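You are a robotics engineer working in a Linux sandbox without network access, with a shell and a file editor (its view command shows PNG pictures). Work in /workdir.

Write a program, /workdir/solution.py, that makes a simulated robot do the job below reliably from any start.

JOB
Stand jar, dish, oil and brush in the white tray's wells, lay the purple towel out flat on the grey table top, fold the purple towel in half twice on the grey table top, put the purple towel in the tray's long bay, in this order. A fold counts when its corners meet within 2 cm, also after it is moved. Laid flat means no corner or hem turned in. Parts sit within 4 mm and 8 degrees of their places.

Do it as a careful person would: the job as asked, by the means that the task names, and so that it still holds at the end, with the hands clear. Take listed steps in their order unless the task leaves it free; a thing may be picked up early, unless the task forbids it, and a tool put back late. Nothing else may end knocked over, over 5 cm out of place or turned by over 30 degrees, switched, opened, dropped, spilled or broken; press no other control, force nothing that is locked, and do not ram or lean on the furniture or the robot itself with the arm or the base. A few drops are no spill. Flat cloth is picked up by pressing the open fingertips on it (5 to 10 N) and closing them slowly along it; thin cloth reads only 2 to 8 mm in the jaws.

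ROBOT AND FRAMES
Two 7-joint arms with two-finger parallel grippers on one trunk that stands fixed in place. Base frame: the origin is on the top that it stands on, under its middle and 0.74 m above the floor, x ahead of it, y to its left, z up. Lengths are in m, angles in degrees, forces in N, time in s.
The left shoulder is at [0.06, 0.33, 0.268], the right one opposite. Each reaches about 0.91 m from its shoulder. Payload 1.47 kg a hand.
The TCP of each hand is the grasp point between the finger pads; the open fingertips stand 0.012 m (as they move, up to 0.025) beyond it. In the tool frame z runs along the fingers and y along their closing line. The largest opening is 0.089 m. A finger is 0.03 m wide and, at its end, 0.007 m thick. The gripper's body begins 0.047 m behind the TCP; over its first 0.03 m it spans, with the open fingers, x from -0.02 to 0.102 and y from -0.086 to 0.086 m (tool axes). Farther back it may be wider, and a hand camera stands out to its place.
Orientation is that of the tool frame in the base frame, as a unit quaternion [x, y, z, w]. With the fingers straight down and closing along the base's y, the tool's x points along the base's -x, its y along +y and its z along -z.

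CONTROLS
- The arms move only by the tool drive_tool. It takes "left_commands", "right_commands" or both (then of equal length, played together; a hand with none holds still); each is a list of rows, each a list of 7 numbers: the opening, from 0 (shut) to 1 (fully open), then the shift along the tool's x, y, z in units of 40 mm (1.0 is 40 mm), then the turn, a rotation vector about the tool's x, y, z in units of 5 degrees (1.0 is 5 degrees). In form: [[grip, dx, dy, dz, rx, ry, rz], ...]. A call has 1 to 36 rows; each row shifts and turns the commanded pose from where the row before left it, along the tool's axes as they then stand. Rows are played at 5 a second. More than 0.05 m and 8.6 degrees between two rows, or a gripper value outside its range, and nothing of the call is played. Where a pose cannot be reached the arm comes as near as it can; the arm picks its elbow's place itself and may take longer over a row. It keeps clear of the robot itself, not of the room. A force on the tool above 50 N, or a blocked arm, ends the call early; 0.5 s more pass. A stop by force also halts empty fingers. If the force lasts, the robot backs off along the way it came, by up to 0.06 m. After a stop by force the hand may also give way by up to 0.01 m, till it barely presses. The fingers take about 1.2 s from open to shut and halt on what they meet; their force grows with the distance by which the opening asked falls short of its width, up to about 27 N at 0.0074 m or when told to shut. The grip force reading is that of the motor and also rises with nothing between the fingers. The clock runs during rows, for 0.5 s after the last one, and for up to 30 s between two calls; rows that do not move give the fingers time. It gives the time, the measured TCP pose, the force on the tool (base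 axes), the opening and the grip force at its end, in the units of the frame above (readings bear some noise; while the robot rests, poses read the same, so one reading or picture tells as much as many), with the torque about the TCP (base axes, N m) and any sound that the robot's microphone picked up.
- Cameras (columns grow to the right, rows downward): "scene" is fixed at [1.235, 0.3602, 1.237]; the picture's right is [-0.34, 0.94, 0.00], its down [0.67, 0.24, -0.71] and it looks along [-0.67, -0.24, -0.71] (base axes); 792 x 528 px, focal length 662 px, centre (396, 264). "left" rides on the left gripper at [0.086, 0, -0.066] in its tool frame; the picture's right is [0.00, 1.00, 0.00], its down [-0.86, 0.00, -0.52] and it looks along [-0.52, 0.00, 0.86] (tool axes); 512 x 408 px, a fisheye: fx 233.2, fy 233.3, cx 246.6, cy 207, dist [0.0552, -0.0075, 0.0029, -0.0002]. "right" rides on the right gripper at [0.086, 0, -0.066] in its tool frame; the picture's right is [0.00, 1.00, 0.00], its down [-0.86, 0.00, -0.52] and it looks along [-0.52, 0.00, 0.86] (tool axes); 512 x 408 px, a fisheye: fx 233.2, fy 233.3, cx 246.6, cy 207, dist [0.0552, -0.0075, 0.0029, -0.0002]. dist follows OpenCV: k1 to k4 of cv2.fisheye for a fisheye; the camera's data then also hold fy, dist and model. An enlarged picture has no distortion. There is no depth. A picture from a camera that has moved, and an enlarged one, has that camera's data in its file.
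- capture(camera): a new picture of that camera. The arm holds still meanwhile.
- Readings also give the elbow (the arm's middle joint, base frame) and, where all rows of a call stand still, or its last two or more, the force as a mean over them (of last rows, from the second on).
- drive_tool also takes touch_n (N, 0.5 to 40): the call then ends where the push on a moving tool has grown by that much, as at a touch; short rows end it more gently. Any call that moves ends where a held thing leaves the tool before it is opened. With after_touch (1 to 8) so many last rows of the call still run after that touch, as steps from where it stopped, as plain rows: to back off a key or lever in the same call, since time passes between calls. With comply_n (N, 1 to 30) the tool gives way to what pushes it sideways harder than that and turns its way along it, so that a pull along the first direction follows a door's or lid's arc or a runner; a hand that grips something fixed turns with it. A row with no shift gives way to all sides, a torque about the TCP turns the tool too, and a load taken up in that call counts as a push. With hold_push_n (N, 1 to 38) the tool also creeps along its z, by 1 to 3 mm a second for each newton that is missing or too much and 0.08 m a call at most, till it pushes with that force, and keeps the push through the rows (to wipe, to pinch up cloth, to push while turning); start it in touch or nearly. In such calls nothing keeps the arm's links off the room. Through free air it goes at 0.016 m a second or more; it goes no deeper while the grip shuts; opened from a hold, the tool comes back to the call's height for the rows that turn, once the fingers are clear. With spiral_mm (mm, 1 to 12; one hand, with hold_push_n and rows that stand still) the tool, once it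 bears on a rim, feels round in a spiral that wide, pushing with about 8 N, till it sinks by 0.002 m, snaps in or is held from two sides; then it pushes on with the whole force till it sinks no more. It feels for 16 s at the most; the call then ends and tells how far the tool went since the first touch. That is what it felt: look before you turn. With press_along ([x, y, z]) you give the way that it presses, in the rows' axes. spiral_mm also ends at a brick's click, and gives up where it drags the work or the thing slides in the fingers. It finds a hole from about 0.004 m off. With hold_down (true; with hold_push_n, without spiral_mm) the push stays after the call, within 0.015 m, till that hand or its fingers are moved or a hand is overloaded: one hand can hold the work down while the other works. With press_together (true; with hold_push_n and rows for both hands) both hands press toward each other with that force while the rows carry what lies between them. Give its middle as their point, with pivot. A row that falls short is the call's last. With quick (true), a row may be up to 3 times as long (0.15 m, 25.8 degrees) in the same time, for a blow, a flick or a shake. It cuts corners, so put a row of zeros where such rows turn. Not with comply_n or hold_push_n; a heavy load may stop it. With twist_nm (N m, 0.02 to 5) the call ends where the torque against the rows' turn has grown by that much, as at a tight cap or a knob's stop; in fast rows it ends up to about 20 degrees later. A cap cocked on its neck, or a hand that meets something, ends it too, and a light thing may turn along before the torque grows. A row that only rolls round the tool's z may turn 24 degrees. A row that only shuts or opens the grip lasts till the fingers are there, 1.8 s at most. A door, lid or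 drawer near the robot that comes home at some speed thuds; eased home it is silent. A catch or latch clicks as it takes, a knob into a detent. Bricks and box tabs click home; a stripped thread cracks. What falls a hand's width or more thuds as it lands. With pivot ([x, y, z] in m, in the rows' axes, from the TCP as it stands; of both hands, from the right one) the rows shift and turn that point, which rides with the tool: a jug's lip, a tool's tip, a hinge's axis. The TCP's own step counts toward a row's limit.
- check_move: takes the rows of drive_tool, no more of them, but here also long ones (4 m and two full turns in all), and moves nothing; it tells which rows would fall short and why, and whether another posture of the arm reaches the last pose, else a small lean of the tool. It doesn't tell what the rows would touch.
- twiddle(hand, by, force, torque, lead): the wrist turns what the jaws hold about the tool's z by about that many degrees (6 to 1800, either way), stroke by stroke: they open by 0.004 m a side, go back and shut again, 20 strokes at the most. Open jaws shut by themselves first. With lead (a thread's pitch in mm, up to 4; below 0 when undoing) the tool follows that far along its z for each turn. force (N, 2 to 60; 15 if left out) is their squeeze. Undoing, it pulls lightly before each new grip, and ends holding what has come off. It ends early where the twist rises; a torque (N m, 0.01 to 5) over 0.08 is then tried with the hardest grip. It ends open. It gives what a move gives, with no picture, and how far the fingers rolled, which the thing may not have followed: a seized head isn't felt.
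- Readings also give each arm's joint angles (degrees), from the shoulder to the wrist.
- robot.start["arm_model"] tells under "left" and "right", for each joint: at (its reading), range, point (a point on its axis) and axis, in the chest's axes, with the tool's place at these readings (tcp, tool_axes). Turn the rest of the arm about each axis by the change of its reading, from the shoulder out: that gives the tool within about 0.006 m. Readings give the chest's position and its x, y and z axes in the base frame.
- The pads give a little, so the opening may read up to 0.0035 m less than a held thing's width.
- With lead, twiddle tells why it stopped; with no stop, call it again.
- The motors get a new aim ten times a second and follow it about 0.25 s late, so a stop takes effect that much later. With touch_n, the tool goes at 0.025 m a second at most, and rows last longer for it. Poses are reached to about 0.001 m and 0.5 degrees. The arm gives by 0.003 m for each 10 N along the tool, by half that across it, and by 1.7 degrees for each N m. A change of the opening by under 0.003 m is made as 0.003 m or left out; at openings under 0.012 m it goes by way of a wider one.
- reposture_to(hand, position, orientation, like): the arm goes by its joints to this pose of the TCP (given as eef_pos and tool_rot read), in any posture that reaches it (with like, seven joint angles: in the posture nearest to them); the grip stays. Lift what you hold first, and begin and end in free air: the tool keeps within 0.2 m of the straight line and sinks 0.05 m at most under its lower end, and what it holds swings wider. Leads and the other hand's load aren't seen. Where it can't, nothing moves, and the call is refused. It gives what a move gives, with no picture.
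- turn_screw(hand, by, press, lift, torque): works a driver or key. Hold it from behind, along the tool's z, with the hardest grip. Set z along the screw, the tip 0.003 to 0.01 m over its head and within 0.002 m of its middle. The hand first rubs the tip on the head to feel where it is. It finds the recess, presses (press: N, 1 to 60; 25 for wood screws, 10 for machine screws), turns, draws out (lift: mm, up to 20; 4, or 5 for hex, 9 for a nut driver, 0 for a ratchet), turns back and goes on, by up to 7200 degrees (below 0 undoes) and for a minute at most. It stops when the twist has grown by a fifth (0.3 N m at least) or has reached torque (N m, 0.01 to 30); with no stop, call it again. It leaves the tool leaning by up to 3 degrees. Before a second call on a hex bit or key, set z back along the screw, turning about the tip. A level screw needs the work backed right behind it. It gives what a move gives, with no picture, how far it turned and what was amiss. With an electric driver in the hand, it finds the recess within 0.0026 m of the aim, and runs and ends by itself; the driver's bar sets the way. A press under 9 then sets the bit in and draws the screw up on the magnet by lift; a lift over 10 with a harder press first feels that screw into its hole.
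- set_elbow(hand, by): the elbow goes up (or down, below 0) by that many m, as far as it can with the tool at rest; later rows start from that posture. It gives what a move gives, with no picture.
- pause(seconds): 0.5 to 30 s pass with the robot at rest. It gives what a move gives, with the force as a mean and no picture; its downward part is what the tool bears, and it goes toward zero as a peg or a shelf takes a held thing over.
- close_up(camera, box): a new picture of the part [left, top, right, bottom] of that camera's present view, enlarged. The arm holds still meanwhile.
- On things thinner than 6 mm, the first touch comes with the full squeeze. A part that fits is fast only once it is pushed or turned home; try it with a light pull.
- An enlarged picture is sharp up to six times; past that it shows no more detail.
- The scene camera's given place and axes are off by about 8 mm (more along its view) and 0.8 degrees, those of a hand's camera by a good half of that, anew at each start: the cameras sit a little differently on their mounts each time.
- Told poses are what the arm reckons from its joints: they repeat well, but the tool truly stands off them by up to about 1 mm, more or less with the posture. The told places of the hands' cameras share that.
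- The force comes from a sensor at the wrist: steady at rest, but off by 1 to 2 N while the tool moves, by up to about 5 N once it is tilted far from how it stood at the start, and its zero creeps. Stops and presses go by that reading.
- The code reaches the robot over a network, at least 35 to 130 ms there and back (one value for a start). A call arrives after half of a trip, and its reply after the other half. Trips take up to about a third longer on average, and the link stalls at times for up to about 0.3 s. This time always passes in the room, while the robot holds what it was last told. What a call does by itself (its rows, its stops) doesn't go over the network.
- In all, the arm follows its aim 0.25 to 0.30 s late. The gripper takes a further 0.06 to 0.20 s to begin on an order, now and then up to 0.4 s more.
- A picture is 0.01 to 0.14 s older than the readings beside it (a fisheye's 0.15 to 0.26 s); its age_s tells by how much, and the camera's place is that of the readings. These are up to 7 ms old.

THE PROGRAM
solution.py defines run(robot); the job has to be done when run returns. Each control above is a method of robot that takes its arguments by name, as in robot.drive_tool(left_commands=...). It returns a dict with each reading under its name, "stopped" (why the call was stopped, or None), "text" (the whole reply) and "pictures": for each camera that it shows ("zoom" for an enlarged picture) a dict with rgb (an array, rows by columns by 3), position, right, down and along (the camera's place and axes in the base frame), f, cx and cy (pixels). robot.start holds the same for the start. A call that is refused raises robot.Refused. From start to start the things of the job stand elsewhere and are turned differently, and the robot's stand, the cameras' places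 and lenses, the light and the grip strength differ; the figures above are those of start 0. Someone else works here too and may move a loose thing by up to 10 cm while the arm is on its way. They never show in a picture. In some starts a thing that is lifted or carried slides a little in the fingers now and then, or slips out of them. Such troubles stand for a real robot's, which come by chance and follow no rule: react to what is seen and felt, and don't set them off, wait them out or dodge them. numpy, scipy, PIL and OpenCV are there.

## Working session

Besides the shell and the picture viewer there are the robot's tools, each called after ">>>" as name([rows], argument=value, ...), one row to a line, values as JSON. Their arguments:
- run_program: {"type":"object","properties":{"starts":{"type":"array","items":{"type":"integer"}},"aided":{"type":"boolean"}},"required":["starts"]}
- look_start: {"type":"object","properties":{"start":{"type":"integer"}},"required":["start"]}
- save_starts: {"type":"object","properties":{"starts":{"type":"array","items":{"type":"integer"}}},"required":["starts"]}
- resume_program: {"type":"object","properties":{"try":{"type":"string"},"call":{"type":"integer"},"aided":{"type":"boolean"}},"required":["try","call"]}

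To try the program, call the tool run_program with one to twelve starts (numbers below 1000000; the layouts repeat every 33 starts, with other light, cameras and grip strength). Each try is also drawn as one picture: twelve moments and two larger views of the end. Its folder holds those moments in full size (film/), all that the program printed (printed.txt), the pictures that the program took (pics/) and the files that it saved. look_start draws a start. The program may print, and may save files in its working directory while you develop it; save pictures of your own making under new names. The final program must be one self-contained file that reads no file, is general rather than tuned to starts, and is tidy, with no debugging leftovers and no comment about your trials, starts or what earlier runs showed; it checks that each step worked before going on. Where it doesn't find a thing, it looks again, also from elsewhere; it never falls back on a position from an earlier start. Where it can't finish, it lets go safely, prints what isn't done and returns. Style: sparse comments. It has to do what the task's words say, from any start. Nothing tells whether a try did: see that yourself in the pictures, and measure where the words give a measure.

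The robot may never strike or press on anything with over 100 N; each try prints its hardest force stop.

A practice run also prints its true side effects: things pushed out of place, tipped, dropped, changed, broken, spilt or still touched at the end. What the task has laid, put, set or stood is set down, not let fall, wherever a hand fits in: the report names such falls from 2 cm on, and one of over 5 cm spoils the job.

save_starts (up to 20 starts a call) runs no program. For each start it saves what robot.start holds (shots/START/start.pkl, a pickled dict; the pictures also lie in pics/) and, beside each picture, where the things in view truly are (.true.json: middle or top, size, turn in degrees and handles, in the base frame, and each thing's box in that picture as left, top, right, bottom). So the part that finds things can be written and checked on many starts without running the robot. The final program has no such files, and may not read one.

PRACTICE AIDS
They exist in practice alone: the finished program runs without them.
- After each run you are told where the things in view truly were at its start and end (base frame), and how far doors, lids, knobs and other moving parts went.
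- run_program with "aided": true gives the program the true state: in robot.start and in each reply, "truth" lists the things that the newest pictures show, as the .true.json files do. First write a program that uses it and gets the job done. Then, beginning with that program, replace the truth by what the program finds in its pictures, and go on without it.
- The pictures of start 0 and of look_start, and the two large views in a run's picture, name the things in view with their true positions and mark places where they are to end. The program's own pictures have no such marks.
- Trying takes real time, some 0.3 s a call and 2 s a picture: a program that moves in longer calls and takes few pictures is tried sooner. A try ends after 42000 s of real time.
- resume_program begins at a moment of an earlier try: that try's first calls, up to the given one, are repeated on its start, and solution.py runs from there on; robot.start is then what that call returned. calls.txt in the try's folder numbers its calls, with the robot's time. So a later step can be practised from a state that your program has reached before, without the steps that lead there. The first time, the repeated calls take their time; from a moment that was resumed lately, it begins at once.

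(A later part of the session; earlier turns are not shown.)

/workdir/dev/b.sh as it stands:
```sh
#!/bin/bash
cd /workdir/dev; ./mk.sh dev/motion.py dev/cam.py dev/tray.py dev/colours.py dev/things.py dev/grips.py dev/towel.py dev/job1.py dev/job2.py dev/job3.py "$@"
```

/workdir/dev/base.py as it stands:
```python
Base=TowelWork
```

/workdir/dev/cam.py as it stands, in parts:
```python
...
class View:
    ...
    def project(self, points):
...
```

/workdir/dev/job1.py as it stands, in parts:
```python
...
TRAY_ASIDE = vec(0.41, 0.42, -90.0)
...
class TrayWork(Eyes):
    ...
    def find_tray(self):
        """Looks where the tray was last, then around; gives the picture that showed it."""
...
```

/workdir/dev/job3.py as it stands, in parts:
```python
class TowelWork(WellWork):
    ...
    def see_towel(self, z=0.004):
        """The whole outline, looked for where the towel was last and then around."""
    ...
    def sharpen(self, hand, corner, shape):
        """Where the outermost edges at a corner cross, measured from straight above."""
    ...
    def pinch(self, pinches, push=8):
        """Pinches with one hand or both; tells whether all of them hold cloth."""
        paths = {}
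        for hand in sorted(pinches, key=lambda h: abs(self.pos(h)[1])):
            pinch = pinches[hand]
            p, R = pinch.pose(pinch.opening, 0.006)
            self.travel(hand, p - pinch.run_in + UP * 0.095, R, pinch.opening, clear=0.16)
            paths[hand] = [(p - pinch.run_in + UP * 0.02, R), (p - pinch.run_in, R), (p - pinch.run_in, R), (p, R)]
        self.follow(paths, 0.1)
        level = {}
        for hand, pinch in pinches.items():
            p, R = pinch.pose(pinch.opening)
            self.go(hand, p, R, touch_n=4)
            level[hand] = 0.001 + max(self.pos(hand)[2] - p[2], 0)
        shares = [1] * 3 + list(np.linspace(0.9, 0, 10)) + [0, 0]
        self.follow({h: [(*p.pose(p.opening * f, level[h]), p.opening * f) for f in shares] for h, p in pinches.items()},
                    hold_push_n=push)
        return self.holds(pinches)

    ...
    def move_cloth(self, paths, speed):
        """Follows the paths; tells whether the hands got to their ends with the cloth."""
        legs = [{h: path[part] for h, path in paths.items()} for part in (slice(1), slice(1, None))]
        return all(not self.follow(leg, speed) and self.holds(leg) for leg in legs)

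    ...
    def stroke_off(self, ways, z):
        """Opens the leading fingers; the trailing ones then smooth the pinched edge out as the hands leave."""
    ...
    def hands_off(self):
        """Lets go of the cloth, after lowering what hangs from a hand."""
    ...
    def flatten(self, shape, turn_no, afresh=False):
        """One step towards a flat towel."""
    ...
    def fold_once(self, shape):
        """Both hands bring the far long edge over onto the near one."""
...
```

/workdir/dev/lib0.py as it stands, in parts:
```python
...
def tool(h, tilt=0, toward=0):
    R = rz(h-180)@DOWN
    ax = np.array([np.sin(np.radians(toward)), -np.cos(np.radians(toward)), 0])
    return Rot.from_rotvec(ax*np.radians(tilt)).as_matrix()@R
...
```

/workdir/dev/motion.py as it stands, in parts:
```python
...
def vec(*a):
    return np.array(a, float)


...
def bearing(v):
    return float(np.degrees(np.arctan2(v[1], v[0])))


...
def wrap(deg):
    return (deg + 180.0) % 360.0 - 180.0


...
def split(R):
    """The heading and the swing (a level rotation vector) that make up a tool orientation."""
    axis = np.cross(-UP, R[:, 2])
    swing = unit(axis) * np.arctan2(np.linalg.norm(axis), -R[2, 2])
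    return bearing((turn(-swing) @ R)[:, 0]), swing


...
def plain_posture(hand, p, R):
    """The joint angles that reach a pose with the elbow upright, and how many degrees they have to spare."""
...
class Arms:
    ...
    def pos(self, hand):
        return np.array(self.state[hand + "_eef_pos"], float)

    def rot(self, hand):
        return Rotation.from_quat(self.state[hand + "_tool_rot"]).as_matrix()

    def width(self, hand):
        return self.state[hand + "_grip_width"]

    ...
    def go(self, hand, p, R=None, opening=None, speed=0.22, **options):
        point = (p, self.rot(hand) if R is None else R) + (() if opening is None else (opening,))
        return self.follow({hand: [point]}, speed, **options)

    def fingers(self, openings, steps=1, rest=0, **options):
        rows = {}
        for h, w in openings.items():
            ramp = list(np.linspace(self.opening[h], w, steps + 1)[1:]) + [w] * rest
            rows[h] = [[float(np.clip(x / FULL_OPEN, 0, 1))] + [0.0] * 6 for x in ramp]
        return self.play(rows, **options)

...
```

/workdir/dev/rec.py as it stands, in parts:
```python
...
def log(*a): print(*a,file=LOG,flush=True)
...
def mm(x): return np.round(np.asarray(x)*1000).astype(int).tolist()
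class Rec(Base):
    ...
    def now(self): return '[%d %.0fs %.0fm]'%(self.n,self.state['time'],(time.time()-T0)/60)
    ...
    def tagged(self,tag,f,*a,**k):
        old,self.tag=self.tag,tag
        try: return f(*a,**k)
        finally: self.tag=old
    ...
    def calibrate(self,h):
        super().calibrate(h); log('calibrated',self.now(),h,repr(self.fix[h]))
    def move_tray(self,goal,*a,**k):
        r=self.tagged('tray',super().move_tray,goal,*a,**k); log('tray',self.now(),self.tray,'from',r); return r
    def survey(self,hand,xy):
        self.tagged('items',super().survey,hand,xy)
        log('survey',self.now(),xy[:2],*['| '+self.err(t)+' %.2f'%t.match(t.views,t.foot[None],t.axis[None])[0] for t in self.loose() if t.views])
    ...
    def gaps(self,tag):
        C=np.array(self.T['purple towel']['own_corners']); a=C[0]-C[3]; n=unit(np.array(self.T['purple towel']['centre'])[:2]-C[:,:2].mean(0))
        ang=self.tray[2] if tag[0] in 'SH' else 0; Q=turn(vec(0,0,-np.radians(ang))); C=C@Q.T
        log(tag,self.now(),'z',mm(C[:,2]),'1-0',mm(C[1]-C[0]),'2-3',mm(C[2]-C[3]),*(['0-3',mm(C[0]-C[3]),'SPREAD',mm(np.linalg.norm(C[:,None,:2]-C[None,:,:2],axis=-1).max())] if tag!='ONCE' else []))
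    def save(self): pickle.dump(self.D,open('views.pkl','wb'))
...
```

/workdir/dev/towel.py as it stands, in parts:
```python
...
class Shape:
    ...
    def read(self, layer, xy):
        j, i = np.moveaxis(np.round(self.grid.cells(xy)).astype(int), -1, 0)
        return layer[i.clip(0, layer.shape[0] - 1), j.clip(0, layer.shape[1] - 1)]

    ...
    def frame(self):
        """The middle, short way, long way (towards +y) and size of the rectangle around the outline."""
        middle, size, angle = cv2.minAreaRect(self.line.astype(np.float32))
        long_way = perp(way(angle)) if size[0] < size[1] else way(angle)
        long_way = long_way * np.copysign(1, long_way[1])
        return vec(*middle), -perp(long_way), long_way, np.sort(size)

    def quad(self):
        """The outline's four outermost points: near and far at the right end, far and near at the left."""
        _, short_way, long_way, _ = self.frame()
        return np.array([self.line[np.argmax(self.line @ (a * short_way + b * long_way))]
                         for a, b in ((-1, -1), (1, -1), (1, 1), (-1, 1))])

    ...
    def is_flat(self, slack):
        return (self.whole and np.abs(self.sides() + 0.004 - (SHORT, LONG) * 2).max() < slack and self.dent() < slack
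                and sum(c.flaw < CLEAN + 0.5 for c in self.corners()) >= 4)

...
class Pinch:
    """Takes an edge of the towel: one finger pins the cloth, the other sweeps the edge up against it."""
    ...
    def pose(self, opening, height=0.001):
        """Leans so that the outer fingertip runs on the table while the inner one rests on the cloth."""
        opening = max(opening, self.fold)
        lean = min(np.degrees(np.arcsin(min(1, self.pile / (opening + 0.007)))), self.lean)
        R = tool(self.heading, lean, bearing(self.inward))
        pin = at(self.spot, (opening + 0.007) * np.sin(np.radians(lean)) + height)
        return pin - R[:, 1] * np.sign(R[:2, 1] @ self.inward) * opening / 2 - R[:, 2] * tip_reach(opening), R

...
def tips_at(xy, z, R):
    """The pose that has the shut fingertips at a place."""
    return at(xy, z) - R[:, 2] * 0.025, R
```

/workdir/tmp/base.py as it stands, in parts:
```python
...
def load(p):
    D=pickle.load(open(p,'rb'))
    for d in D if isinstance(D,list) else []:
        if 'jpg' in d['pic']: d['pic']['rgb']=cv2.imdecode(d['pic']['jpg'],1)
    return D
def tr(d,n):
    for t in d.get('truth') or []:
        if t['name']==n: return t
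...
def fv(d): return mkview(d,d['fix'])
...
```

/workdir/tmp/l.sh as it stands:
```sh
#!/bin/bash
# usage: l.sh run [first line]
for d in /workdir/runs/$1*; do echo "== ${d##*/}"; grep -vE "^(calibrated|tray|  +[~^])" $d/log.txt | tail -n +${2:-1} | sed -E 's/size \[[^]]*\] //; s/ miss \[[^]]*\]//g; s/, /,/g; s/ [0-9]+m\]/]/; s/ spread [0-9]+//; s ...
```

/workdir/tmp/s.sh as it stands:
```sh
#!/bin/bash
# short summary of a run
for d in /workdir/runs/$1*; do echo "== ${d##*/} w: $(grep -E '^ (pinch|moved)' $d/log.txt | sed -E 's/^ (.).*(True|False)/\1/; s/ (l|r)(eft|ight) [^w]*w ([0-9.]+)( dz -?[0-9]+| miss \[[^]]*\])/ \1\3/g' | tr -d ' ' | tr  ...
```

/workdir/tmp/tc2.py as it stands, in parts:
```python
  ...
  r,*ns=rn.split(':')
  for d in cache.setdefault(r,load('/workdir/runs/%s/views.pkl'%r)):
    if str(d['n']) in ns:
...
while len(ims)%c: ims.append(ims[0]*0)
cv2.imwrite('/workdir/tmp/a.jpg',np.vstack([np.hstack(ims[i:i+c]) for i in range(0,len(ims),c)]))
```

```bash
cd /workdir; tmp/s.sh 054
```

```text
== 054_start0 w: pl4.8 ml4.1 pr6.0 ml4.1r6.0 ml4.4r4.8 pl3.6r4.4 ml2.7r4.1 pr8.3 mr6.8 pl13.3 ml12.1 
FLAT [113 207s] True
ONCE [150 270s] z [3,10,15,3] 1-0 [6,-12,7] 2-3 [1,-6,12]
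TWICE [180 326s] z [22,18,10,3] 1-0 [3,-12,-4] 2-3 [0,-6,7] 0-3 [-1,10,19] SPREAD 16
PAT [188 338s] z [21,18,9,3] 1-0 [4,-12,-3] 2-3 [0,-6,6] 0-3 [-2,10,18] SPREAD 16
STOWED [244 435s] z [24,22,14,7] 1-0 [10,-12,-2] 2-3 [0,-3,7] 0-3 [-12,21,17] SPREAD 27
== 054_start10 w: pl6.4 ml2.8 pr6.4 ml2.8r6.4 ml2.8r6.4 pl3.7r6.4 ml2.8r6.0 pr8.5 mr7.1 pl11.5 ml9.9 
FLAT [113 197s] True
ONCE [150 257s] z [3,10,13,3] 1-0 [3,-12,7] 2-3 [-4,-10,10]
TWICE [180 309s] z [20,15,9,3] 1-0 [2,-7,-5] 2-3 [-5,-9,6] 0-3 [-10,4,17] SPREAD 14
PAT [188 321s] z [20,15,9,3] 1-0 [3,-5,-5] 2-3 [-5,-9,6] 0-3 [-11,3,17] SPREAD 13
STOWED [244 407s] z [23,18,13,7] 1-0 [4,-4,-5] 2-3 [-4,-7,6] 0-3 [-12,2,16] SPREAD 12
== 054_start16 w: pl3.6 ml2.9 pr6.0 ml2.9r6.5 ml2.9r6.5 pl6.0r4.3 ml4.3r4.3 pr8.4 mr7.9 pl13.7 ml12.4 
FLAT [113 211s] True
ONCE [150 279s] z [3,11,14,3] 1-0 [4,-11,8] 2-3 [-4,-5,11]
TWICE [180 332s] z [26,13,9,3] 1-0 [7,-8,-13] 2-3 [-4,-5,6] 0-3 [2,-14,23] SPREAD 24
PAT [188 345s] z [23,13,9,3] 1-0 [7,-7,-10] 2-3 [-5,-5,6] 0-3 [1,-15,20] SPREAD 23
STOWED [244 440s] z [30,16,13,7] 1-0 [11,-12,-14] 2-3 [-5,-3,6] 0-3 [-5,-10,23] SPREAD 23
== 054_start2 w: pl3.6 ml2.9 pr6.0 ml2.9r6.0 ml3.6r6.0 pl6.0r6.0 ml3.1r4.7 pr8.1 mr3.1 pl13.5 ml12.7 
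FLAT [113 201s] True
ONCE [150 267s] z [3,9,14,3] 1-0 [1,-16,6] 2-3 [-4,-10,11]
TWICE [180 314s] z [27,15,10,3] 1-0 [35,-52,-12] 2-3 [-5,-10,7] 0-3 [-34,49,24] SPREAD 66
PAT [188 327s] z [28,15,10,3] 1-0 [36,-52,-13] 2-3 [-5,-11,7] 0-3 [-34,49,25] SPREAD 67
STOWED [244 420s] z [23,19,14,7] 1-0 [19,-30,-4] 2-3 [-5,-6,7] 0-3 [-17,28,16] SPREAD 36
== 054_start24 w: pl7.1 ml2.8 pr6.5 ml2.8r6.5 ml2.8r5.9 pl7.7r6.5 ml3.1r5.9 pr6.5 mr5.3 pl10.9 ml9.6 
FLAT [113 207s] True
ONCE [150 270s] z [3,9,15,3] 1-0 [1,-12,6] 2-3 [1,-7,12]
TWICE [180 320s] z [20,15,9,3] 1-0 [1,-3,-5] 2-3 [1,-8,6] 0-3 [-5,-2,17] SPREAD 8
PAT [188 333s] z [20,15,9,3] 1-0 [1,-3,-5] 2-3 [1,-7,6] 0-3 [-5,-1,17] SPREAD 8
STOWED [244 426s] z [24,19,13,7] 1-0 [5,-6,-5] 2-3 [3,-3,6] 0-3 [-8,4,17] SPREAD 13
== 054_start26 w: pl4.0 ml2.9 pr4.4 ml2.9r4.4 ml2.9r4.4 pl5.5r5.9 ml4.0r3.3 pr11.7 mr4.0 pl9.7 ml8.8 
FLAT [114 204s] True
ONCE [151 270s] z [3,20,11,3] 1-0 [-16,-11,17] 2-3 [8,-15,8]
!! [162 291s] drive_tool  ['right hand out of reach,approached as far as the arm can: row 11 (row 11: the arm is stretched; short by 0.001 m and 4.0 degrees)']
TWICE [181 320s] z [29,8,8,3] 1-0 [-13,-11,-21] 2-3 [7,-13,5] 0-3 [3,0,26] SPREAD 17
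PAT [189 332s] z [23,7,8,3] 1-0 [-12,-11,-16] 2-3 [7,-13,5] 0-3 [2,0,20] SPREAD 17
STOWED [245 426s] z [26,10,13,7] 1-0 [-6,-10,-16] 2-3 [9,-8,6] 0-3 [-5,10,19] SPREAD 23
== 054_start27 w: pl5.7 ml2.7 pr6.3 ml2.7r6.3 ml2.7r6.3 pl6.1r4.4 ml4.4r4.4 pr7.1 mr5.7 
FLAT [113 201s] True
ONCE [150 263s] z [3,11,14,3] 1-0 [7,-9,8] 2-3 [-4,-3,11]
TWICE [180 308s] z [38,14,9,3] 1-0 [11,-17,-24] 2-3 [-5,-3,6] 0-3 [0,3,35] SPREAD 20
== 054_start30 w: pl6.5 ml2.4 pr4.8 ml2.4r4.3 ml2.9r4.3 pl3.1r6.5 ml2.9r6.0 pr7.7 mr7.2 pl11.3 ml10.1 
FLAT [138 236s] True
ONCE [175 298s] z [3,11,13,3] 1-0 [8,-9,8] 2-3 [-2,-4,10]
TWICE [205 345s] z [28,13,9,3] 1-0 [8,-7,-15] 2-3 [-3,-4,6] 0-3 [3,-11,25] SPREAD 21
PAT [213 357s] z [26,13,9,3] 1-0 [9,-6,-13] 2-3 [-2,-4,6] 0-3 [3,-13,23] SPREAD 22
STOWED [269 447s] z [30,17,12,7] 1-0 [13,-14,-13] 2-3 [-3,-2,5] 0-3 [-8,-3,23] SPREAD 19
```

```bash
cd /workdir; cat > tmp/q.py <<'E'
exec(open('/workdir/tmp/base.py').read())
for hd in (0,180):
  for endlean in (50,65):
    pinch=Pinch("two plies",vec(0.35,0.23),vec(0,-1),hd)
    a,b=pinch.held,vec(0.35,-0.16)
    sweep = [(0.07, 0.042, -20), (0.24, 0.112, 0), (0.5, 0.157, 20), (0.75, 0.112, 40), (0.93, 0.055, endlean),(1, 0.022, endlean)]
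    P=[pinch.pose(0.058,0.1),pinch.pose(0.058),pinch.pose(0)]+[tips_at(a + (b - a) * f, z, tool(hd, lean, 90)) for f, z, lean in sweep]
    print(hd,[int(plain_posture('right',*p)[1]) for p in P],np.round(plain_posture('right',*P[-1])[0]),np.round(plain_posture('right',*P[2])[0]))
E
python3 tmp/q.py; grep -E "^(calibrated|tray)" runs/054_start{0,2,24}/log.txt | cut -c1-200; grep sharp runs/054_start{0,26}/log.txt -h
```

```text
0 [21, 25, 6, 17, 39, 25, 20, 19, 20] [  1.   6.   0. 156.  77.  52. -67.] [65. 59.  0. 58. -9. 83. 68.]
0 [21, 25, 6, 17, 39, 25, 20, 22, 25] [ -9.  19.   0. 151.  76.  67. -79.] [65. 59.  0. 58. -9. 83. 68.]
180 [21, 25, 6, 17, 39, 17, 17, 19, 20] [  1.   6.   0. 156.  77.  52. 113.] [  65.   59.    0.   58.   -9.   83. -112.]
180 [21, 25, 6, 17, 39, 17, 17, 22, 25] [ -9.  19.   0. 151.  76.  67. 101.] [  65.   59.    0.   58.   -9.   83. -112.]
runs/054_start0/log.txt:calibrated [16 28s 1m] left array([-0.0052,  0.0016,  0.0075, -0.0026, -0.0005, -0.0008])
runs/054_start0/log.txt:calibrated [29 50s 1m] right array([ 0.0035,  0.0023,  0.0054, -0.0002, -0.0035,  0.0109])
runs/054_start0/log.txt:tray [45 80s 1m] [  0.4074   0.4202 -89.5601] from [  0.3123   0.2374 -97.9379]
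runs/054_start0/log.txt:tray [206 375s 13m] [0.379  0.2787 0.3921] from [  0.4072   0.4203 -89.56  ]
runs/054_start2/log.txt:calibrated [16 26s 1m] left array([-0.0029, -0.0031, -0.002 , -0.0001,  0.0036,  0.0027])
runs/054_start2/log.txt:calibrated [29 49s 1m] right array([ 0.0128,  0.0028,  0.0009,  0.0027, -0.0016,  0.    ])
runs/054_start2/log.txt:tray [45 82s 2m] [  0.4124   0.419  -89.7902] from [  0.451    0.3054 163.9037]
runs/054_start2/log.txt:tray [206 364s 12m] [0.3792 0.2803 0.2511] from [  0.4123   0.4196 -89.8988]
runs/054_start24/log.txt:calibrated [16 28s 1m] left array([-0.0018, -0.0036, -0.0011, -0.0006,  0.0049,  0.0001])
runs/054_start24/log.txt:calibrated [29 51s 1m] right array([ 0.0014, -0.0032, -0.0048, -0.0008, -0.0022,  0.008 ])
runs/054_start24/log.txt:tray [45 82s 2m] [  0.409    0.4194 -89.9793] from [   0.4357    0.3198 -153.2983]
runs/054_start24/log.txt:tray [206 368s 12m] [ 0.3812  0.2818 -0.3881] from [  0.409    0.4196 -89.9937]
 sharp right [316, -206] was [4, 5] true [2, 2, 3]
 sharp right [595, -191] was [-5, 5] true [-1, 5, 3]
 sharp left [573, 225] was [-3, 0] true [0, 0, 9]
 sharp left [295, 216] was [4, -3] true [3, 0, 3]
 sharp right [317, -214] was [2, 1] true [4, 2, 15] [3, 8, 3]
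 sharp right [300, 214] was [7, -5] true [3, 0, 3] [9, -12, 10]
 sharp right [315, -211] was [4, 6] true [3, 18, 21] [7, 6, 18] [5, 2, 9] [5, 8, 3]
 sharp right [317, -147] was [4, 5] true [2, 2, 3]
 sharp right [595, -180] was [-3, 5] true [-1, 4, 3]
 sharp left [648, 227] was [-11, -1] true [-1, -1, -8]
 sharp left [377, 272] was [5, -4] true [4, -1, 3]
 sharp right [320, -151] was [9, 2] true [8, 1, 11] [0, 16, 3]
 sharp right [332, 274] was [-2, -7] true [16, 0, 3] [0, -11, 20]
 sharp right [310, -146] was [7, 3] true [14, 11, 23] [2, 0, 7] [19, -2, 8] [12, 11, 3]
```

```bash
cd /workdir; python3 - <<'E'
p='dev/job3.py'; s=open(p).read()
s=s.replace("level[h]), p.opening * f) for f in shares]","level[h]), max(p.opening * f, getattr(p, 'shut', 0))) for f in shares]")
open(p,'w').write(s)
E
cat > dev/e29.py <<'E'
def own(A,tag):
    A.tagged('own',A.call,'close_up',camera='right',box=[170,210,330,370])
    C=np.array(A.T['purple towel']['own_corners']); R=A.rot('right'); L=(C-A.pos('right'))@R
    return ' %s w%.1f o%s i%s'%(tag,A.width('right')*1000,mm(L[0]),mm(L[1]))
def trial(A,depth,shut,inset=0.035):
    shape=A.see_towel(0.008); A.gaps('ONCE')
    _, across, long_way, _ = shape.frame()
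    right, left = (A.sharpen("right", corner, shape) for corner in shape.quad()[[0, 3]])
    Pinch.KINDS['two plies']=(depth,depth+0.018,0.012,0.007,30)
    pinch = Pinch("two plies", left + across * inset, -long_way, bearing(-across)); pinch.shut=shut
    A.pinch({"right": pinch}); t=own(A,'P')
    a, b = pinch.held, right + across * inset + long_way * (depth-0.002)
    sweep = [(0.07, 0.042, -20), (0.24, 0.107, 0), (0.5, 0.19-depth, 20), (0.75, 0.107, 40), (0.93, 0.055, 55), (1, 0.034, 60), (1, 0.022, 60)]
    path = [tips_at(a + (b - a) * f, z, tool(pinch.heading, lean, bearing(long_way))) for f, z, lean in sweep]
    A.move_cloth({"right": path[:2]}, 0.1); t+=own(A,'L')
    A.move_cloth({"right": path[2:]}, 0.1); t+=own(A,'E')
    R = A.rot("right"); upper = R[:, 1] * np.sign(R[2, 1]); p=A.pos('right')
    A.go("right", p + upper * (0.034 - A.width("right")) / 2, R, 0.034, speed=0.03); A.fingers({'right':0.034},rest=2)
    t+=own(A,'O'); A.gaps('OPEN')
    A.go('right',p,R,0,speed=0.02); A.fingers({'right':0},rest=2); t+=own(A,'R')
    log('TRIAL',depth,shut,t)
    a=left + across * inset - long_way*0.03
    back=[(0.93, 0.055, 55), (0.75, 0.107, 40), (0.5, 0.19-depth, 20), (0.24, 0.107, 0), (0.05, 0.042, 0), (0,0.015,0)]
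    A.move_cloth({"right": [tips_at(a + (b - a) * f, z, tool(pinch.heading, lean, bearing(long_way))) for f, z, lean in back]}, 0.1)
    A.stroke_off({'right':long_way},0.014)
def run(robot):
    A=Rec(robot); A.limit=900
    try:
        A.find_tray(); A.calibrate('left'); A.calibrate('right')
        home=A.move_tray(TRAY_ASIDE); A.room.survey(A.tray)
        for k in range(7):
            s=A.see_towel()
            if s.is_flat(0.016): break
            A.flatten(s,k); A.hands_off()
        log('FLAT',A.now(),s.is_flat(0.016))
        A.fold_once(s); A.hands_off()
        V=[(0.04,0),(0.055,0),(0.04,0.0105),(0.055,0.0105)]
        k=int(np.argmin(np.abs(wrap(home[2]-vec(-98,164,-153,-116)))))
        for v in V[k:]+V[:k]: trial(A,*v)
    except Exception:
        log(traceback.format_exc()); print('EXC',traceback.format_exc()[-100:])
    finally: A.save()
E
dev/b.sh dev/base.py dev/rec.py dev/e29.py
```

```text
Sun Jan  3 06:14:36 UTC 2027
```

>>> run_program(starts=[0,2,24,10], aided=true)

```text
start 0: the program ran to its end; ended at 328 s after 178 calls; force stops 0; side effects: none; picture: runs/055_start0/film.png
truly, at the start (base frame, m): manicure tray middle [0.312, 0.238, 0.009], turned -98.0 degrees; hand cream jar middle [0.237, -0.255, 0.024], turned 22.0 degrees; dappen dish middle [0.228, -0.388, 0.02], turned -107.0 degrees; cuticle oil bottle middle [0.316, -0.495, 0.044], turned 0.0 degrees; dust brush middle [0.199, -0.51, 0.013], turned -85.0 degrees; purple towel middle [0.48, -0.365, 0.022], its own corners [[0.4, -0.291, 0.027], [0.607, -0.33, 0.004], [0.48, -0.478, 0.003], [0.477, -0.289, 0.007]], 27% lying open; grey table top top [0.225, -0.05, 0.0], turned 90.0 degrees; tray's long bay top [0.276, 0.243, 0.004], turned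 -98.0 degrees
truly, at the end (base frame, m): manicure tray middle [0.407, 0.42, 0.009], turned -90.0 degrees; hand cream jar middle [0.237, -0.255, 0.024], turned 22.0 degrees; dappen dish middle [0.228, -0.388, 0.02], turned -107.0 degrees; cuticle oil bottle middle [0.316, -0.495, 0.044], turned 0.0 degrees; dust brush middle [0.199, -0.51, 0.013], turned -85.0 degrees; purple towel middle [0.378, -0.005, 0.006], its own corners [[0.299, 0.21, 0.004], [0.306, 0.198, 0.01], [0.334, -0.219, 0.008], [0.319, -0.206, 0.003]], 53% lying open; grey table top top [0.225, -0.05, 0.0], turned 90.0 degrees; tray's long bay top [0.371, 0.42, 0.004], turned -90.0 degrees; care board middle [0.279, -0.385, 0.003], turned 93.0 degrees
EXC "the towel's corner is not where it was")
<run_path>.Failed: the towel's corner is not where it was

start 2: the program ran to its end; ended at 448 s after 286 calls; force stops 0; side effects: none; picture: runs/055_start2/film.png
truly, at the start (base frame, m): manicure tray middle [0.451, 0.306, 0.009], turned 164.0 degrees; hand cream jar middle [0.268, -0.288, 0.025], turned 87.0 degrees; dappen dish middle [0.299, -0.407, 0.021], turned 96.0 degrees; cuticle oil bottle middle [0.247, -0.351, 0.044], turned 55.0 degrees; dust brush middle [0.174, -0.485, 0.012], turned 73.0 degrees; purple towel middle [0.473, -0.371, 0.022], its own corners [[0.4, -0.289, 0.027], [0.603, -0.349, 0.004], [0.461, -0.484, 0.003], [0.477, -0.295, 0.007]], 28% lying open; grey table top top [0.225, -0.05, 0.0], turned 90.0 degrees; tray's long bay top [0.461, 0.341, 0.004], turned 164.0 degrees; care board middle [0.263, -0.373, 0.003], turned 87.0 degrees
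truly, at the end (base frame, m): manicure tray middle [0.411, 0.42, 0.009], turned -90.0 degrees; hand cream jar middle [0.268, -0.288, 0.025], turned 87.0 degrees; dappen dish middle [0.299, -0.407, 0.021], turned 96.0 degrees; cuticle oil bottle middle [0.247, -0.351, 0.044], turned 55.0 degrees; purple towel middle [0.368, -0.003, 0.009], its own corners [[0.252, 0.119, 0.003], [0.295, 0.193, 0.003], [0.323, -0.201, 0.014], [0.325, -0.196, 0.003]], 48% lying open; grey table top top [0.225, -0.05, 0.0], turned 90.0 degrees; tray's long bay top [0.375, 0.42, 0.004], turned -90.0 degrees

start 24: the program ran to its end; ended at 478 s after 286 calls; force stops 0; side effects: none; picture: runs/055_start24/film.png
truly, at the start (base frame, m): manicure tray middle [0.437, 0.32, 0.009], turned -153.0 degrees; hand cream jar middle [0.212, -0.28, 0.024], turned -122.0 degrees; dappen dish middle [0.282, -0.425, 0.021], turned -115.0 degrees; cuticle oil bottle middle [0.173, -0.387, 0.013], turned 91.0 degrees; dust brush middle [0.179, -0.439, 0.012], turned -102.0 degrees; purple towel middle [0.444, -0.346, 0.022], its own corners [[0.348, -0.293, 0.027], [0.559, -0.282, 0.004], [0.471, -0.456, 0.003], [0.422, -0.273, 0.007]], 27% lying open; grey table top top [0.225, -0.05, 0.0], turned 90.0 degrees; tray's long bay top [0.42, 0.352, 0.004], turned -153.0 degrees; care board middle [0.265, -0.37, 0.003], turned 90.0 degrees
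truly, at the end (base frame, m): manicure tray middle [0.411, 0.419, 0.009], turned -90.0 degrees; hand cream jar middle [0.212, -0.28, 0.024], turned -122.0 degrees; dappen dish middle [0.282, -0.425, 0.021], turned -115.0 degrees; cuticle oil bottle middle [0.173, -0.387, 0.013], turned 91.0 degrees; dust brush middle [0.179, -0.439, 0.012], turned -102.0 degrees; purple towel middle [0.365, -0.025, 0.011], its own corners [[0.276, 0.163, 0.014], [0.337, -0.005, 0.013], [0.322, -0.205, 0.014], [0.319, -0.199, 0.003]], 42% lying open; grey table top top [0.225, -0.05, 0.0], turned 90.0 degrees; tray's long bay top [0.375, 0.42, 0.004], turned -90.0 degrees

start 10: the program ran to its end; ended at 453 s after 286 calls; force stops 0; side effects: none; picture: runs/055_start10/film.png
truly, at the start (base frame, m): manicure tray middle [0.32, 0.268, 0.009], turned -116.0 degrees; hand cream jar middle [0.272, -0.26, 0.025], turned 85.0 degrees; dappen dish middle [0.221, -0.374, 0.021], turned 59.0 degrees; cuticle oil bottle middle [0.179, -0.241, 0.013], turned 86.0 degrees; dust brush middle [0.297, -0.463, 0.044], turned -113.0 degrees; purple towel middle [0.46, -0.417, 0.022], its own corners [[0.388, -0.335, 0.027], [0.59, -0.395, 0.004], [0.448, -0.53, 0.003], [0.465, -0.341, 0.007]], 27% lying open; grey table top top [0.225, -0.05, 0.0], turned 90.0 degrees; tray's long bay top [0.287, 0.284, 0.004], turned -116.0 degrees
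truly, at the end (base frame, m): manicure tray middle [0.41, 0.419, 0.009], turned -90.0 degrees; hand cream jar middle [0.272, -0.26, 0.025], turned 85.0 degrees; dappen dish middle [0.221, -0.374, 0.021], turned 59.0 degrees; cuticle oil bottle middle [0.179, -0.241, 0.013], turned 86.0 degrees; dust brush middle [0.343, -0.467, 0.013], turned -96.0 degrees; purple towel middle [0.362, 0.004, 0.006], its own corners [[0.268, 0.207, 0.003], [0.269, 0.199, 0.009], [0.317, -0.203, 0.012], [0.321, -0.196, 0.003]], 52% lying open; grey table top top [0.225, -0.05, 0.0], turned 90.0 degrees; tray's long bay top [0.374, 0.419, 0.004], turned -90.0 degrees
```

```bash
cd /workdir; tmp/s.sh 055 "ONCE|OPEN|TRIAL" | grep -v "^==" ; cat > tmp/to.py <<'E'
# usage: to.py runs tag cols size [first last]
exec(open('/workdir/tmp/base.py').read())
ims=[]; S=int(sys.argv[4])
for r in sys.argv[1].split(','):
  D=[d for d in load('/workdir/runs/%s/views.pkl'%r) if d['tag']==sys.argv[2]]
  for d in (eval('D[%s]'%sys.argv[5]) if len(sys.argv)>5 else D):
    v=fv(d); im=np.ascontiguousarray(v.rgb[...,::-1]); T=tr(d,'purple towel'); k=S/im.shape[1]
    im=cv2.resize(im,None,fx=k,fy=k,interpolation=cv2.INTER_AREA)
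    if T:
        for j,p in enumerate(v.project(np.array(T['own_corners']))):
            q=tuple((p*k).clip(-999,999).astype(int).tolist()); cv2.circle(im,q,1,(0,255,255),-1); cv2.putText(im,str(j),(q[0]+3,q[1]-3),0,0.35,(0,255,255),1)
    cv2.putText(im,'%s %d'%(r[9:],d['n']),(3,14),0,0.45,(0,255,0),1); ims.append(im)
c=int(sys.argv[3])
while len(ims)%c: ims.append(ims[0]*0)
cv2.imwrite('/workdir/tmp/a.jpg',np.vstack([np.hstack(ims[i:i+c]) for i in range(0,len(ims),c)]))
E
python3 tmp/to.py 055_start0,055_start2,055_start24,055_start10 own 5 300 :5
```

```text
ONCE [175 323s] z [4,10,8,3] 1-0 [7,-12,6] 2-3 [15,-13,5]
ONCE [150 262s] z [3,9,14,3] 1-0 [5,-11,6] 2-3 [-4,-6,11]
OPEN [171 291s] z [50,36,12,3] 1-0 [4,-5,-14] 2-3 [-4,-7,9] 0-3 [2,15,47] SPREAD 23
TRIAL 0.055 0.0105  P w12.4 o[31,12,22] i[27,-4,-10] L w11.3 o[31,11,23] i[27,-3,-9] E w11.3 o[31,10,20] i[25,-3,-9] O w34.0 o[28,0,-12] i[24,-15,-10] R w5.5 o[
!! [176 299s] drive_tool  ['right hand out of reach,approached as far as the arm can: row 18 (row 18: joint 1 at its end (1 is at the shoulder); short by 0.015 
!! [177 300s] drive_tool  ['right hand out of reach,approached as far as the arm can: row 1 (row 1: joint 1 at its end (1 is at the shoulder); short by 0.003 m 
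ONCE [186 311s] z [3,9,13,3] 1-0 [12,-9,6] 2-3 [-4,-7,10]
OPEN [207 342s] z [54,38,11,3] 1-0 [21,-41,-16] 2-3 [-4,-6,8] 0-3 [-7,46,51] SPREAD 52
!! [208 344s] drive_tool stopped in row 4 (right hand): the arm was blocked (forearm on something outside); the commanded pose is now t ['the right forearm lean
!! [209 345s] drive_tool  ['the right forearm leant on something,up to 14 N']
TRIAL 0.04 0  P w7.6 o[31,5,20] i[15,1,-2] L w6.0 o[30,4,18] i[15,0,-3] E w5.5 o[29,2,14] i[16,0,-2] O w34.5 o[34,21,21] i[13,-14,-7] R w4.8 o[36,5,31] i[14,0,-
!! [211 346s] drive_tool  ['the right forearm leant on something,up to 6 N']
!! [212 350s] drive_tool  ['right hand out of reach,approached as far as the arm can: row 19 (row 19: joint 1 at its end (1 is at the shoulder); short by 0.01 m
!! [213 352s] drive_tool  ['right hand out of reach,approached as far as the arm can: row 1 (row 1: joint 1 at its end (1 is at the shoulder); short by 0.004 m 
ONCE [222 363s] z [3,17,13,3] 1-0 [12,4,14] 2-3 [-4,-6,10]
OPEN [243 393s] z [55,54,12,3] 1-0 [19,-23,-1] 2-3 [-4,-6,9] 0-3 [-6,27,52] SPREAD 33
TRIAL 0.055 0  P w8.7 o[34,8,21] i[21,4,9] L w8.5 o[32,10,22] i[21,3,8] E w7.6 o[31,10,26] i[21,3,7] O w34.0 o[32,8,-5] i[16,-6,-26] R w6.0 o[30,9,-10] i[15,6,-
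!! [248 401s] drive_tool  ['right hand out of reach,approached as far as the arm can: row 18 (row 18: joint 1 at its end (1 is at the shoulder); short by 0.01 m
!! [249 402s] drive_tool  ['right hand out of reach,approached as far as the arm can: row 1 (row 1: joint 1 at its end (1 is at the shoulder); short by 0.004 m 
ONCE [258 412s] z [3,10,13,3] 1-0 [8,-6,7] 2-3 [-4,-6,10]
OPEN [279 443s] z [46,39,11,3] 1-0 [5,-6,-7] 2-3 [-4,-7,8] 0-3 [-6,13,43] SPREAD 20
TRIAL 0.04 0.0105  P w12.0 o[28,9,24] i[30,-1,-2] L w8.5 o[31,9,28] i[30,1,-3] E w8.0 o[29,14,30] i[29,0,-2] O w34.0 o[33,1,0] i[29,-9,-2] R w6.0 o[33,3,-2] i[2
!! [284 451s] drive_tool  ['right hand out of reach,approached as far as the arm can: row 20 (row 20: joint 1 at its end (1 is at the shoulder); short by 0.018 
!! [285 452s] drive_tool  ['right hand out of reach,approached as far as the arm can: row 1 (row 1: joint 1 at its end (1 is at the shoulder); short by 0.005 m 
ONCE [150 254s] z [3,11,14,3] 1-0 [5,-10,8] 2-3 [-3,-5,11]
OPEN [171 285s] z [45,49,13,3] 1-0 [5,-49,4] 2-3 [-2,-5,10] 0-3 [-1,60,42] SPREAD 65
TRIAL 0.055 0  P w12.0 o[28,2,25] i[25,4,13] L w9.1 o[27,6,28] i[24,3,13] E w8.8 o[27,6,29] i[24,2,14] O w34.1 o[28,16,28] i[25,-5,-17] R w8.3 o[24,6,30] i[25,3
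!! [176 293s] drive_tool  ['right hand out of reach,approached as far as the arm can: row 17 (row 17: joint 1 at its end (1 is at the shoulder); short by 0.017 
!! [177 294s] drive_tool  ['right hand out of reach,approached as far as the arm can: row 1 (row 1: joint 1 at its end (1 is at the shoulder); short by 0.003 m 
ONCE [186 306s] z [3,3,14,3] 1-0 [16,28,0] 2-3 [-2,-4,11]
OPEN [207 335s] z [14,43,13,3] 1-0 [34,-27,29] 2-3 [-2,-4,10] 0-3 [-17,31,11] SPREAD 43
TRIAL 0.04 0.0105  P w10.4 o[43,-2,26] i[21,2,19] L w9.1 o[37,21,36] i[21,1,21] E w8.8 o[44,-4,32] i[21,1,21] O w34.1 o[44,-18,33] i[14,-9,-8] R w3.6 o[46,-2,31
!! [212 344s] drive_tool  ['right hand out of reach,approached as far as the arm can: row 19 (row 19: joint 1 at its end (1 is at the shoulder); short by 0.006 
!! [213 345s] drive_tool  ['right hand out of reach,approached as far as the arm can: row 1 (row 1: joint 1 at its end (1 is at the shoulder); short by 0.005 m 
ONCE [222 355s] z [3,3,14,3] 1-0 [26,39,0] 2-3 [-2,-4,11]
OPEN [243 385s] z [28,41,12,3] 1-0 [27,18,13] 2-3 [-2,-5,9] 0-3 [-15,60,25] SPREAD 84
TRIAL 0.055 0.0105  P w12.7 o[34,7,26] i[2,20,23] L w12.5 o[34,5,24] i[3,7,44] E w11.7 o[31,15,32] i[5,11,46] O w33.5 o[34,3,39] i[4,21,43] R w9.9 o[27,19,38] i
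!! [248 394s] drive_tool  ['right hand out of reach,approached as far as the arm can: row 21 (row 21: joint 1 at its end (1 is at the shoulder); short by 0.008 
!! [249 396s] drive_tool  ['right hand out of reach,approached as far as the arm can: row 1 (row 1: joint 1 at its end (1 is at the shoulder); short by 0.007 m 
ONCE [258 407s] z [3,3,14,3] 1-0 [41,50,0] 2-3 [-2,-4,11]
OPEN [279 437s] z [21,52,12,3] 1-0 [53,15,31] 2-3 [-2,-4,9] 0-3 [-15,50,18] SPREAD 80
TRIAL 0.04 0  P w9.6 o[38,-12,32] i[-10,25,18] L w7.5 o[25,-10,56] i[-13,20,46] E w6.5 o[37,4,41] i[-14,22,39] O w34.3 o[37,-3,46] i[-18,26,34] R w6.8 o[38,7,43
!! [285 447s] drive_tool  ['right hand out of reach,approached as far as the arm can: row 1 (row 1: joint 1 at its end (1 is at the shoulder); short by 0.005 m 
ONCE [150 271s] z [3,10,15,3] 1-0 [9,-11,7] 2-3 [3,-7,12]
OPEN [171 303s] z [45,35,13,3] 1-0 [4,-18,-10] 2-3 [2,-6,10] 0-3 [15,22,42] SPREAD 31
TRIAL 0.04 0.0105  P w12.4 o[28,5,24] i[18,1,-1] L w11.2 o[25,4,28] i[17,0,-2] E w8.1 o[26,6,27] i[17,0,-1] O w34.4 o[19,4,8] i[15,-14,-2] R w7.1 o[19,1,5] i[16
!! [176 312s] drive_tool  ['right hand out of reach,approached as far as the arm can: row 20 (row 20: joint 1 at its end (1 is at the shoulder); short by 0.018 
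!! [177 313s] drive_tool  ['right hand out of reach,approached as far as the arm can: row 1 (row 1: joint 1 at its end (1 is at the shoulder); short by 0.004 m 
ONCE [186 325s] z [3,11,14,3] 1-0 [10,-7,8] 2-3 [2,-6,11]
OPEN [207 355s] z [52,39,12,3] 1-0 [7,-6,-13] 2-3 [2,-6,9] 0-3 [5,15,49] SPREAD 21
TRIAL 0.055 0.0105  P w12.4 o[30,16,21] i[26,-4,-10] L w10.9 o[31,12,21] i[25,-2,-11] E w10.9 o[31,10,18] i[21,-3,-11] O w34.1 o[28,0,-13] i[21,-14,-12] R w5.6 
!! [212 363s] drive_tool  ['right hand out of reach,approached as far as the arm can: row 18 (row 18: joint 1 at its end (1 is at the shoulder); short by 0.019 
!! [213 364s] drive_tool  ['right hand out of reach,approached as far as the arm can: row 1 (row 1: joint 1 at its end (1 is at the shoulder); short by 0.004 m 
ONCE [222 376s] z [3,11,14,3] 1-0 [10,-9,8] 2-3 [3,-5,11]
OPEN [243 409s] z [47,40,11,3] 1-0 [13,-5,-7] 2-3 [3,-6,8] 0-3 [7,6,44] SPREAD 20
TRIAL 0.04 0  P w7.1 o[31,6,24] i[13,2,-4] L w6.8 o[30,6,23] i[13,1,-5] E w6.5 o[29,4,22] i[14,1,-7] O w34.1 o[27,-5,-7] i[14,-14,-9] R w6.5 o[27,1,-8] i[15,-2,
!! [248 418s] drive_tool  ['right hand out of reach,approached as far as the arm can: row 20 (row 20: joint 1 at its end (1 is at the shoulder); short by 0.017 
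!! [249 419s] drive_tool  ['right hand out of reach,approached as far as the arm can: row 1 (row 1: joint 1 at its end (1 is at the shoulder); short by 0.004 m 
ONCE [258 431s] z [3,24,13,3] 1-0 [44,-152,21] 2-3 [3,-6,10]
OPEN [279 468s] z [27,20,11,3] 1-0 [29,145,-7] 2-3 [2,-6,8] 0-3 [-13,34,24] SPREAD 186
TRIAL 0.055 0  P w6.5 o[32,8,22] i[5,-106,44] L w4.7 o[31,7,24] i[7,-41,118] E w4.7 o[32,2,25] i[3,66,117] O w34.4 o[45,-14,15] i[1,51,141] R w2.8 o[45,-2,16] i
!! [284 476s] drive_tool  ['right hand out of reach,approached as far as the arm can: row 17 (row 17: joint 1 at its end (1 is at the shoulder); short by 0.007 
!! [285 477s] drive_tool  ['right hand out of reach,approached as far as the arm can: row 1 (row 1: joint 1 at its end (1 is at the shoulder); short by 0.004 m 
```

View /workdir/tmp/a.jpg

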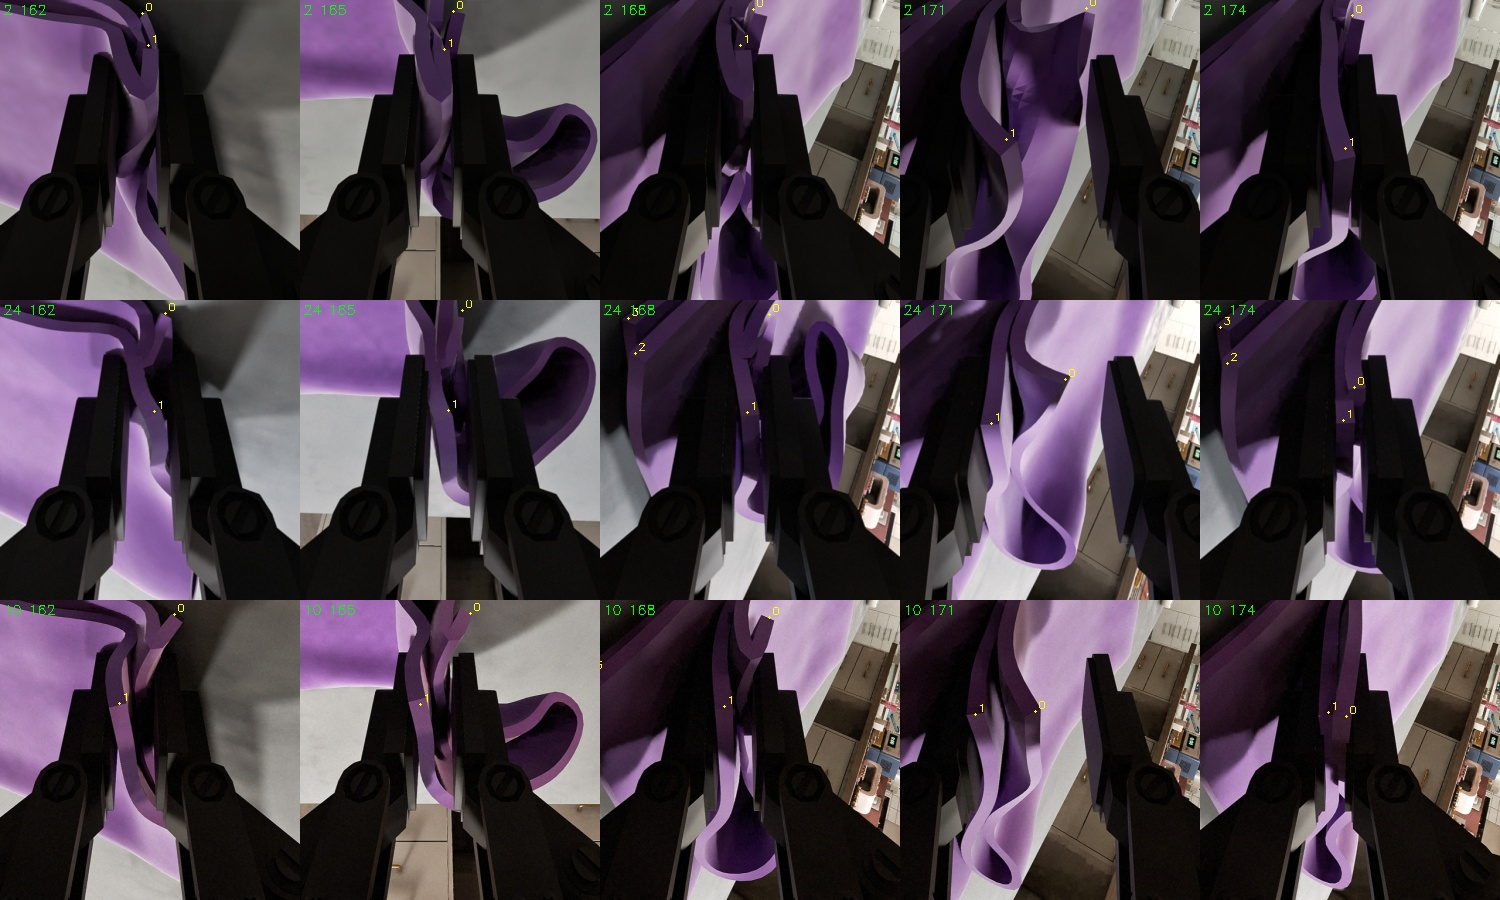

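```bash
cd /workdir; tmp/l.sh 054_start26 3 | head -12; tmp/l.sh 055_start0 3 | head -24; python3 - <<'E'
import cv2,numpy as np
ims=[cv2.resize(cv2.imread('/workdir/shots/%d/pics/000_scene.png'%i),(512,341)) for i in (27,26,10) if cv2.imread('/workdir/shots/%d/pics/000_scene.png'%i) is not None]
if not ims:
    import pickle
    ims=[cv2.resize(pickle.load(open('/workdir/shots/%d/start.pkl'%i,'rb'))['pictures']['scene']['rgb'][...,::-1],(512,341)) for i in (27,26,10)]
cv2.imwrite('/workdir/tmp/a.jpg',np.hstack(ims))
E
```

```text
== 054_start26
outline [72 125s]  cover 0.28 sides [163,220,82,202] dent 53 [1 e1]1.1 [2 e1]1.3 x2.7 x3.7 | TRUE [[359,-11,38],[582,-92,4],[449,-204,3],[431,-9,3]] top 53
outline [78 132s]  cover 0.29 sides [166,223,85,206] dent 55 [1 e0]1.0 [2 e1]1.2 x2.9 x4.2 | TRUE [[359,-11,38],[582,-92,4],[449,-204,3],[431,-9,3]] top 53
 pinch [84 147s] True left [558,-98] hd -164 w 4.0 dz -2
 moved cloth [86 152s] True left w 2.9
outline [92 160s]  cover 0.41 sides [96,355,34,371] dent 103 [2 e0]1.2 x2.0 x3.5 | TRUE [[335,-22,32],[503,143,91],[491,-168,3],[419,9,4]] top 91
 pinch [97 172s] True right [494,-144] hd 82 w 4.4 dz -1
 moved cloth [99 176s] True left w 2.9 right w 4.4
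 taut True 0.366 [-0.1 -2.1 -0.2] [-0.2  2.3  0. ]
 moved cloth [102 184s] True left w 2.9 right w 4.4
 laid 0.360
outline [114 204s]  cover 0.98 sides [273,403,258,414] dent 16 [2 e0]1.1 [3 e2]1.2 [1 e8]1.6 [0 e2]1.8 | TRUE [[381,271,3],[647,226,-8],[594,-176,3],[319,-145,3]] top 9
== 055_start0
outline [71 122s]  cover 0.28 sides [165,214,78,201] dent 52 [1 e2]1.2 [2 e1]1.4 x3.7 x4.6 | TRUE [[349,-22,38],[579,-33,4],[491,-173,3],[416,3,3]] top 51
outline [77 129s]  cover 0.28 sides [167,217,77,206] dent 52 [1 e1]1.1 [2 e1]1.3 x4.2 x4.7 x5.5 | TRUE [[349,-22,38],[579,-33,4],[491,-173,3],[416,3,3]] top 51
 pinch [83 146s] True left [556,-43] hd -154 w 4.4 dz -2
 moved cloth [85 150s] True left w 3.6
outline [91 157s]  cover 0.38 sides [105,407,56,392] dent 60 [2 e2]1.4 x1.8 x3.2 x3.3 x3.3 | TRUE [[434,18,3],[501,175,90],[539,-112,3],[418,29,3]] top 121
 pinch [96 174s] True right [537,-86] hd 91 w 6.8 dz -2
 moved cloth [98 178s] True left w 3.6 right w 6.8
 taut True 0.334 [ 0.5 -2.7 -0.6] [ 0.   2.6 -0.4]
 moved cloth [101 185s] True left w 3.6 right w 6.5
 laid 0.328
outline [113 204s]  cover 0.65 sides [269,378,144,299] dent 31 [3 e0]0.8 [2 e1]1.6 x2.0 [1 e1]2.1 x3.9 | TRUE [[402,138,3],[578,206,10],[588,-173,3],[328,-87,3]] top 45
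 pinch [121 226s] True left [571,183] hd -104 w 6.8 dz -0 right [592,-149] hd 76 w 4.8 dz -2
 moved cloth [123 230s] True left w 3.6 right w 4.8
 taut True 0.387 [ 0.4 -1.4 -0.5] [-0.3  1.2  0. ]
 moved cloth [126 238s] True left w 4.4 right w 4.8
 laid 0.381
outline [138 256s]  cover 1.00 sides [272,410,274,416] dent 12 [3 e1]0.9 [2 e4]1.3 [0 e0]1.5 [1 e2]1.7 | TRUE [[293,209,5],[571,216,8],[595,-195,3],[319,-210,3]] top 8
FLAT [138 256s] True
 sharp right [315,-211] was [5,3] true [4,1,3]
 sharp right [596,-197] was [-4,4] true [-1,2,3]
 sharp left [571,216] was [-4,-1] true [0,0,8]
 sharp left [291,209] was [3,-1] true [2,0,5]
 pinch [161 301s] True left [573,192] hd -87 w 4.1 dz -2 right [594,-173] hd 93 w 3.6 dz -2
```

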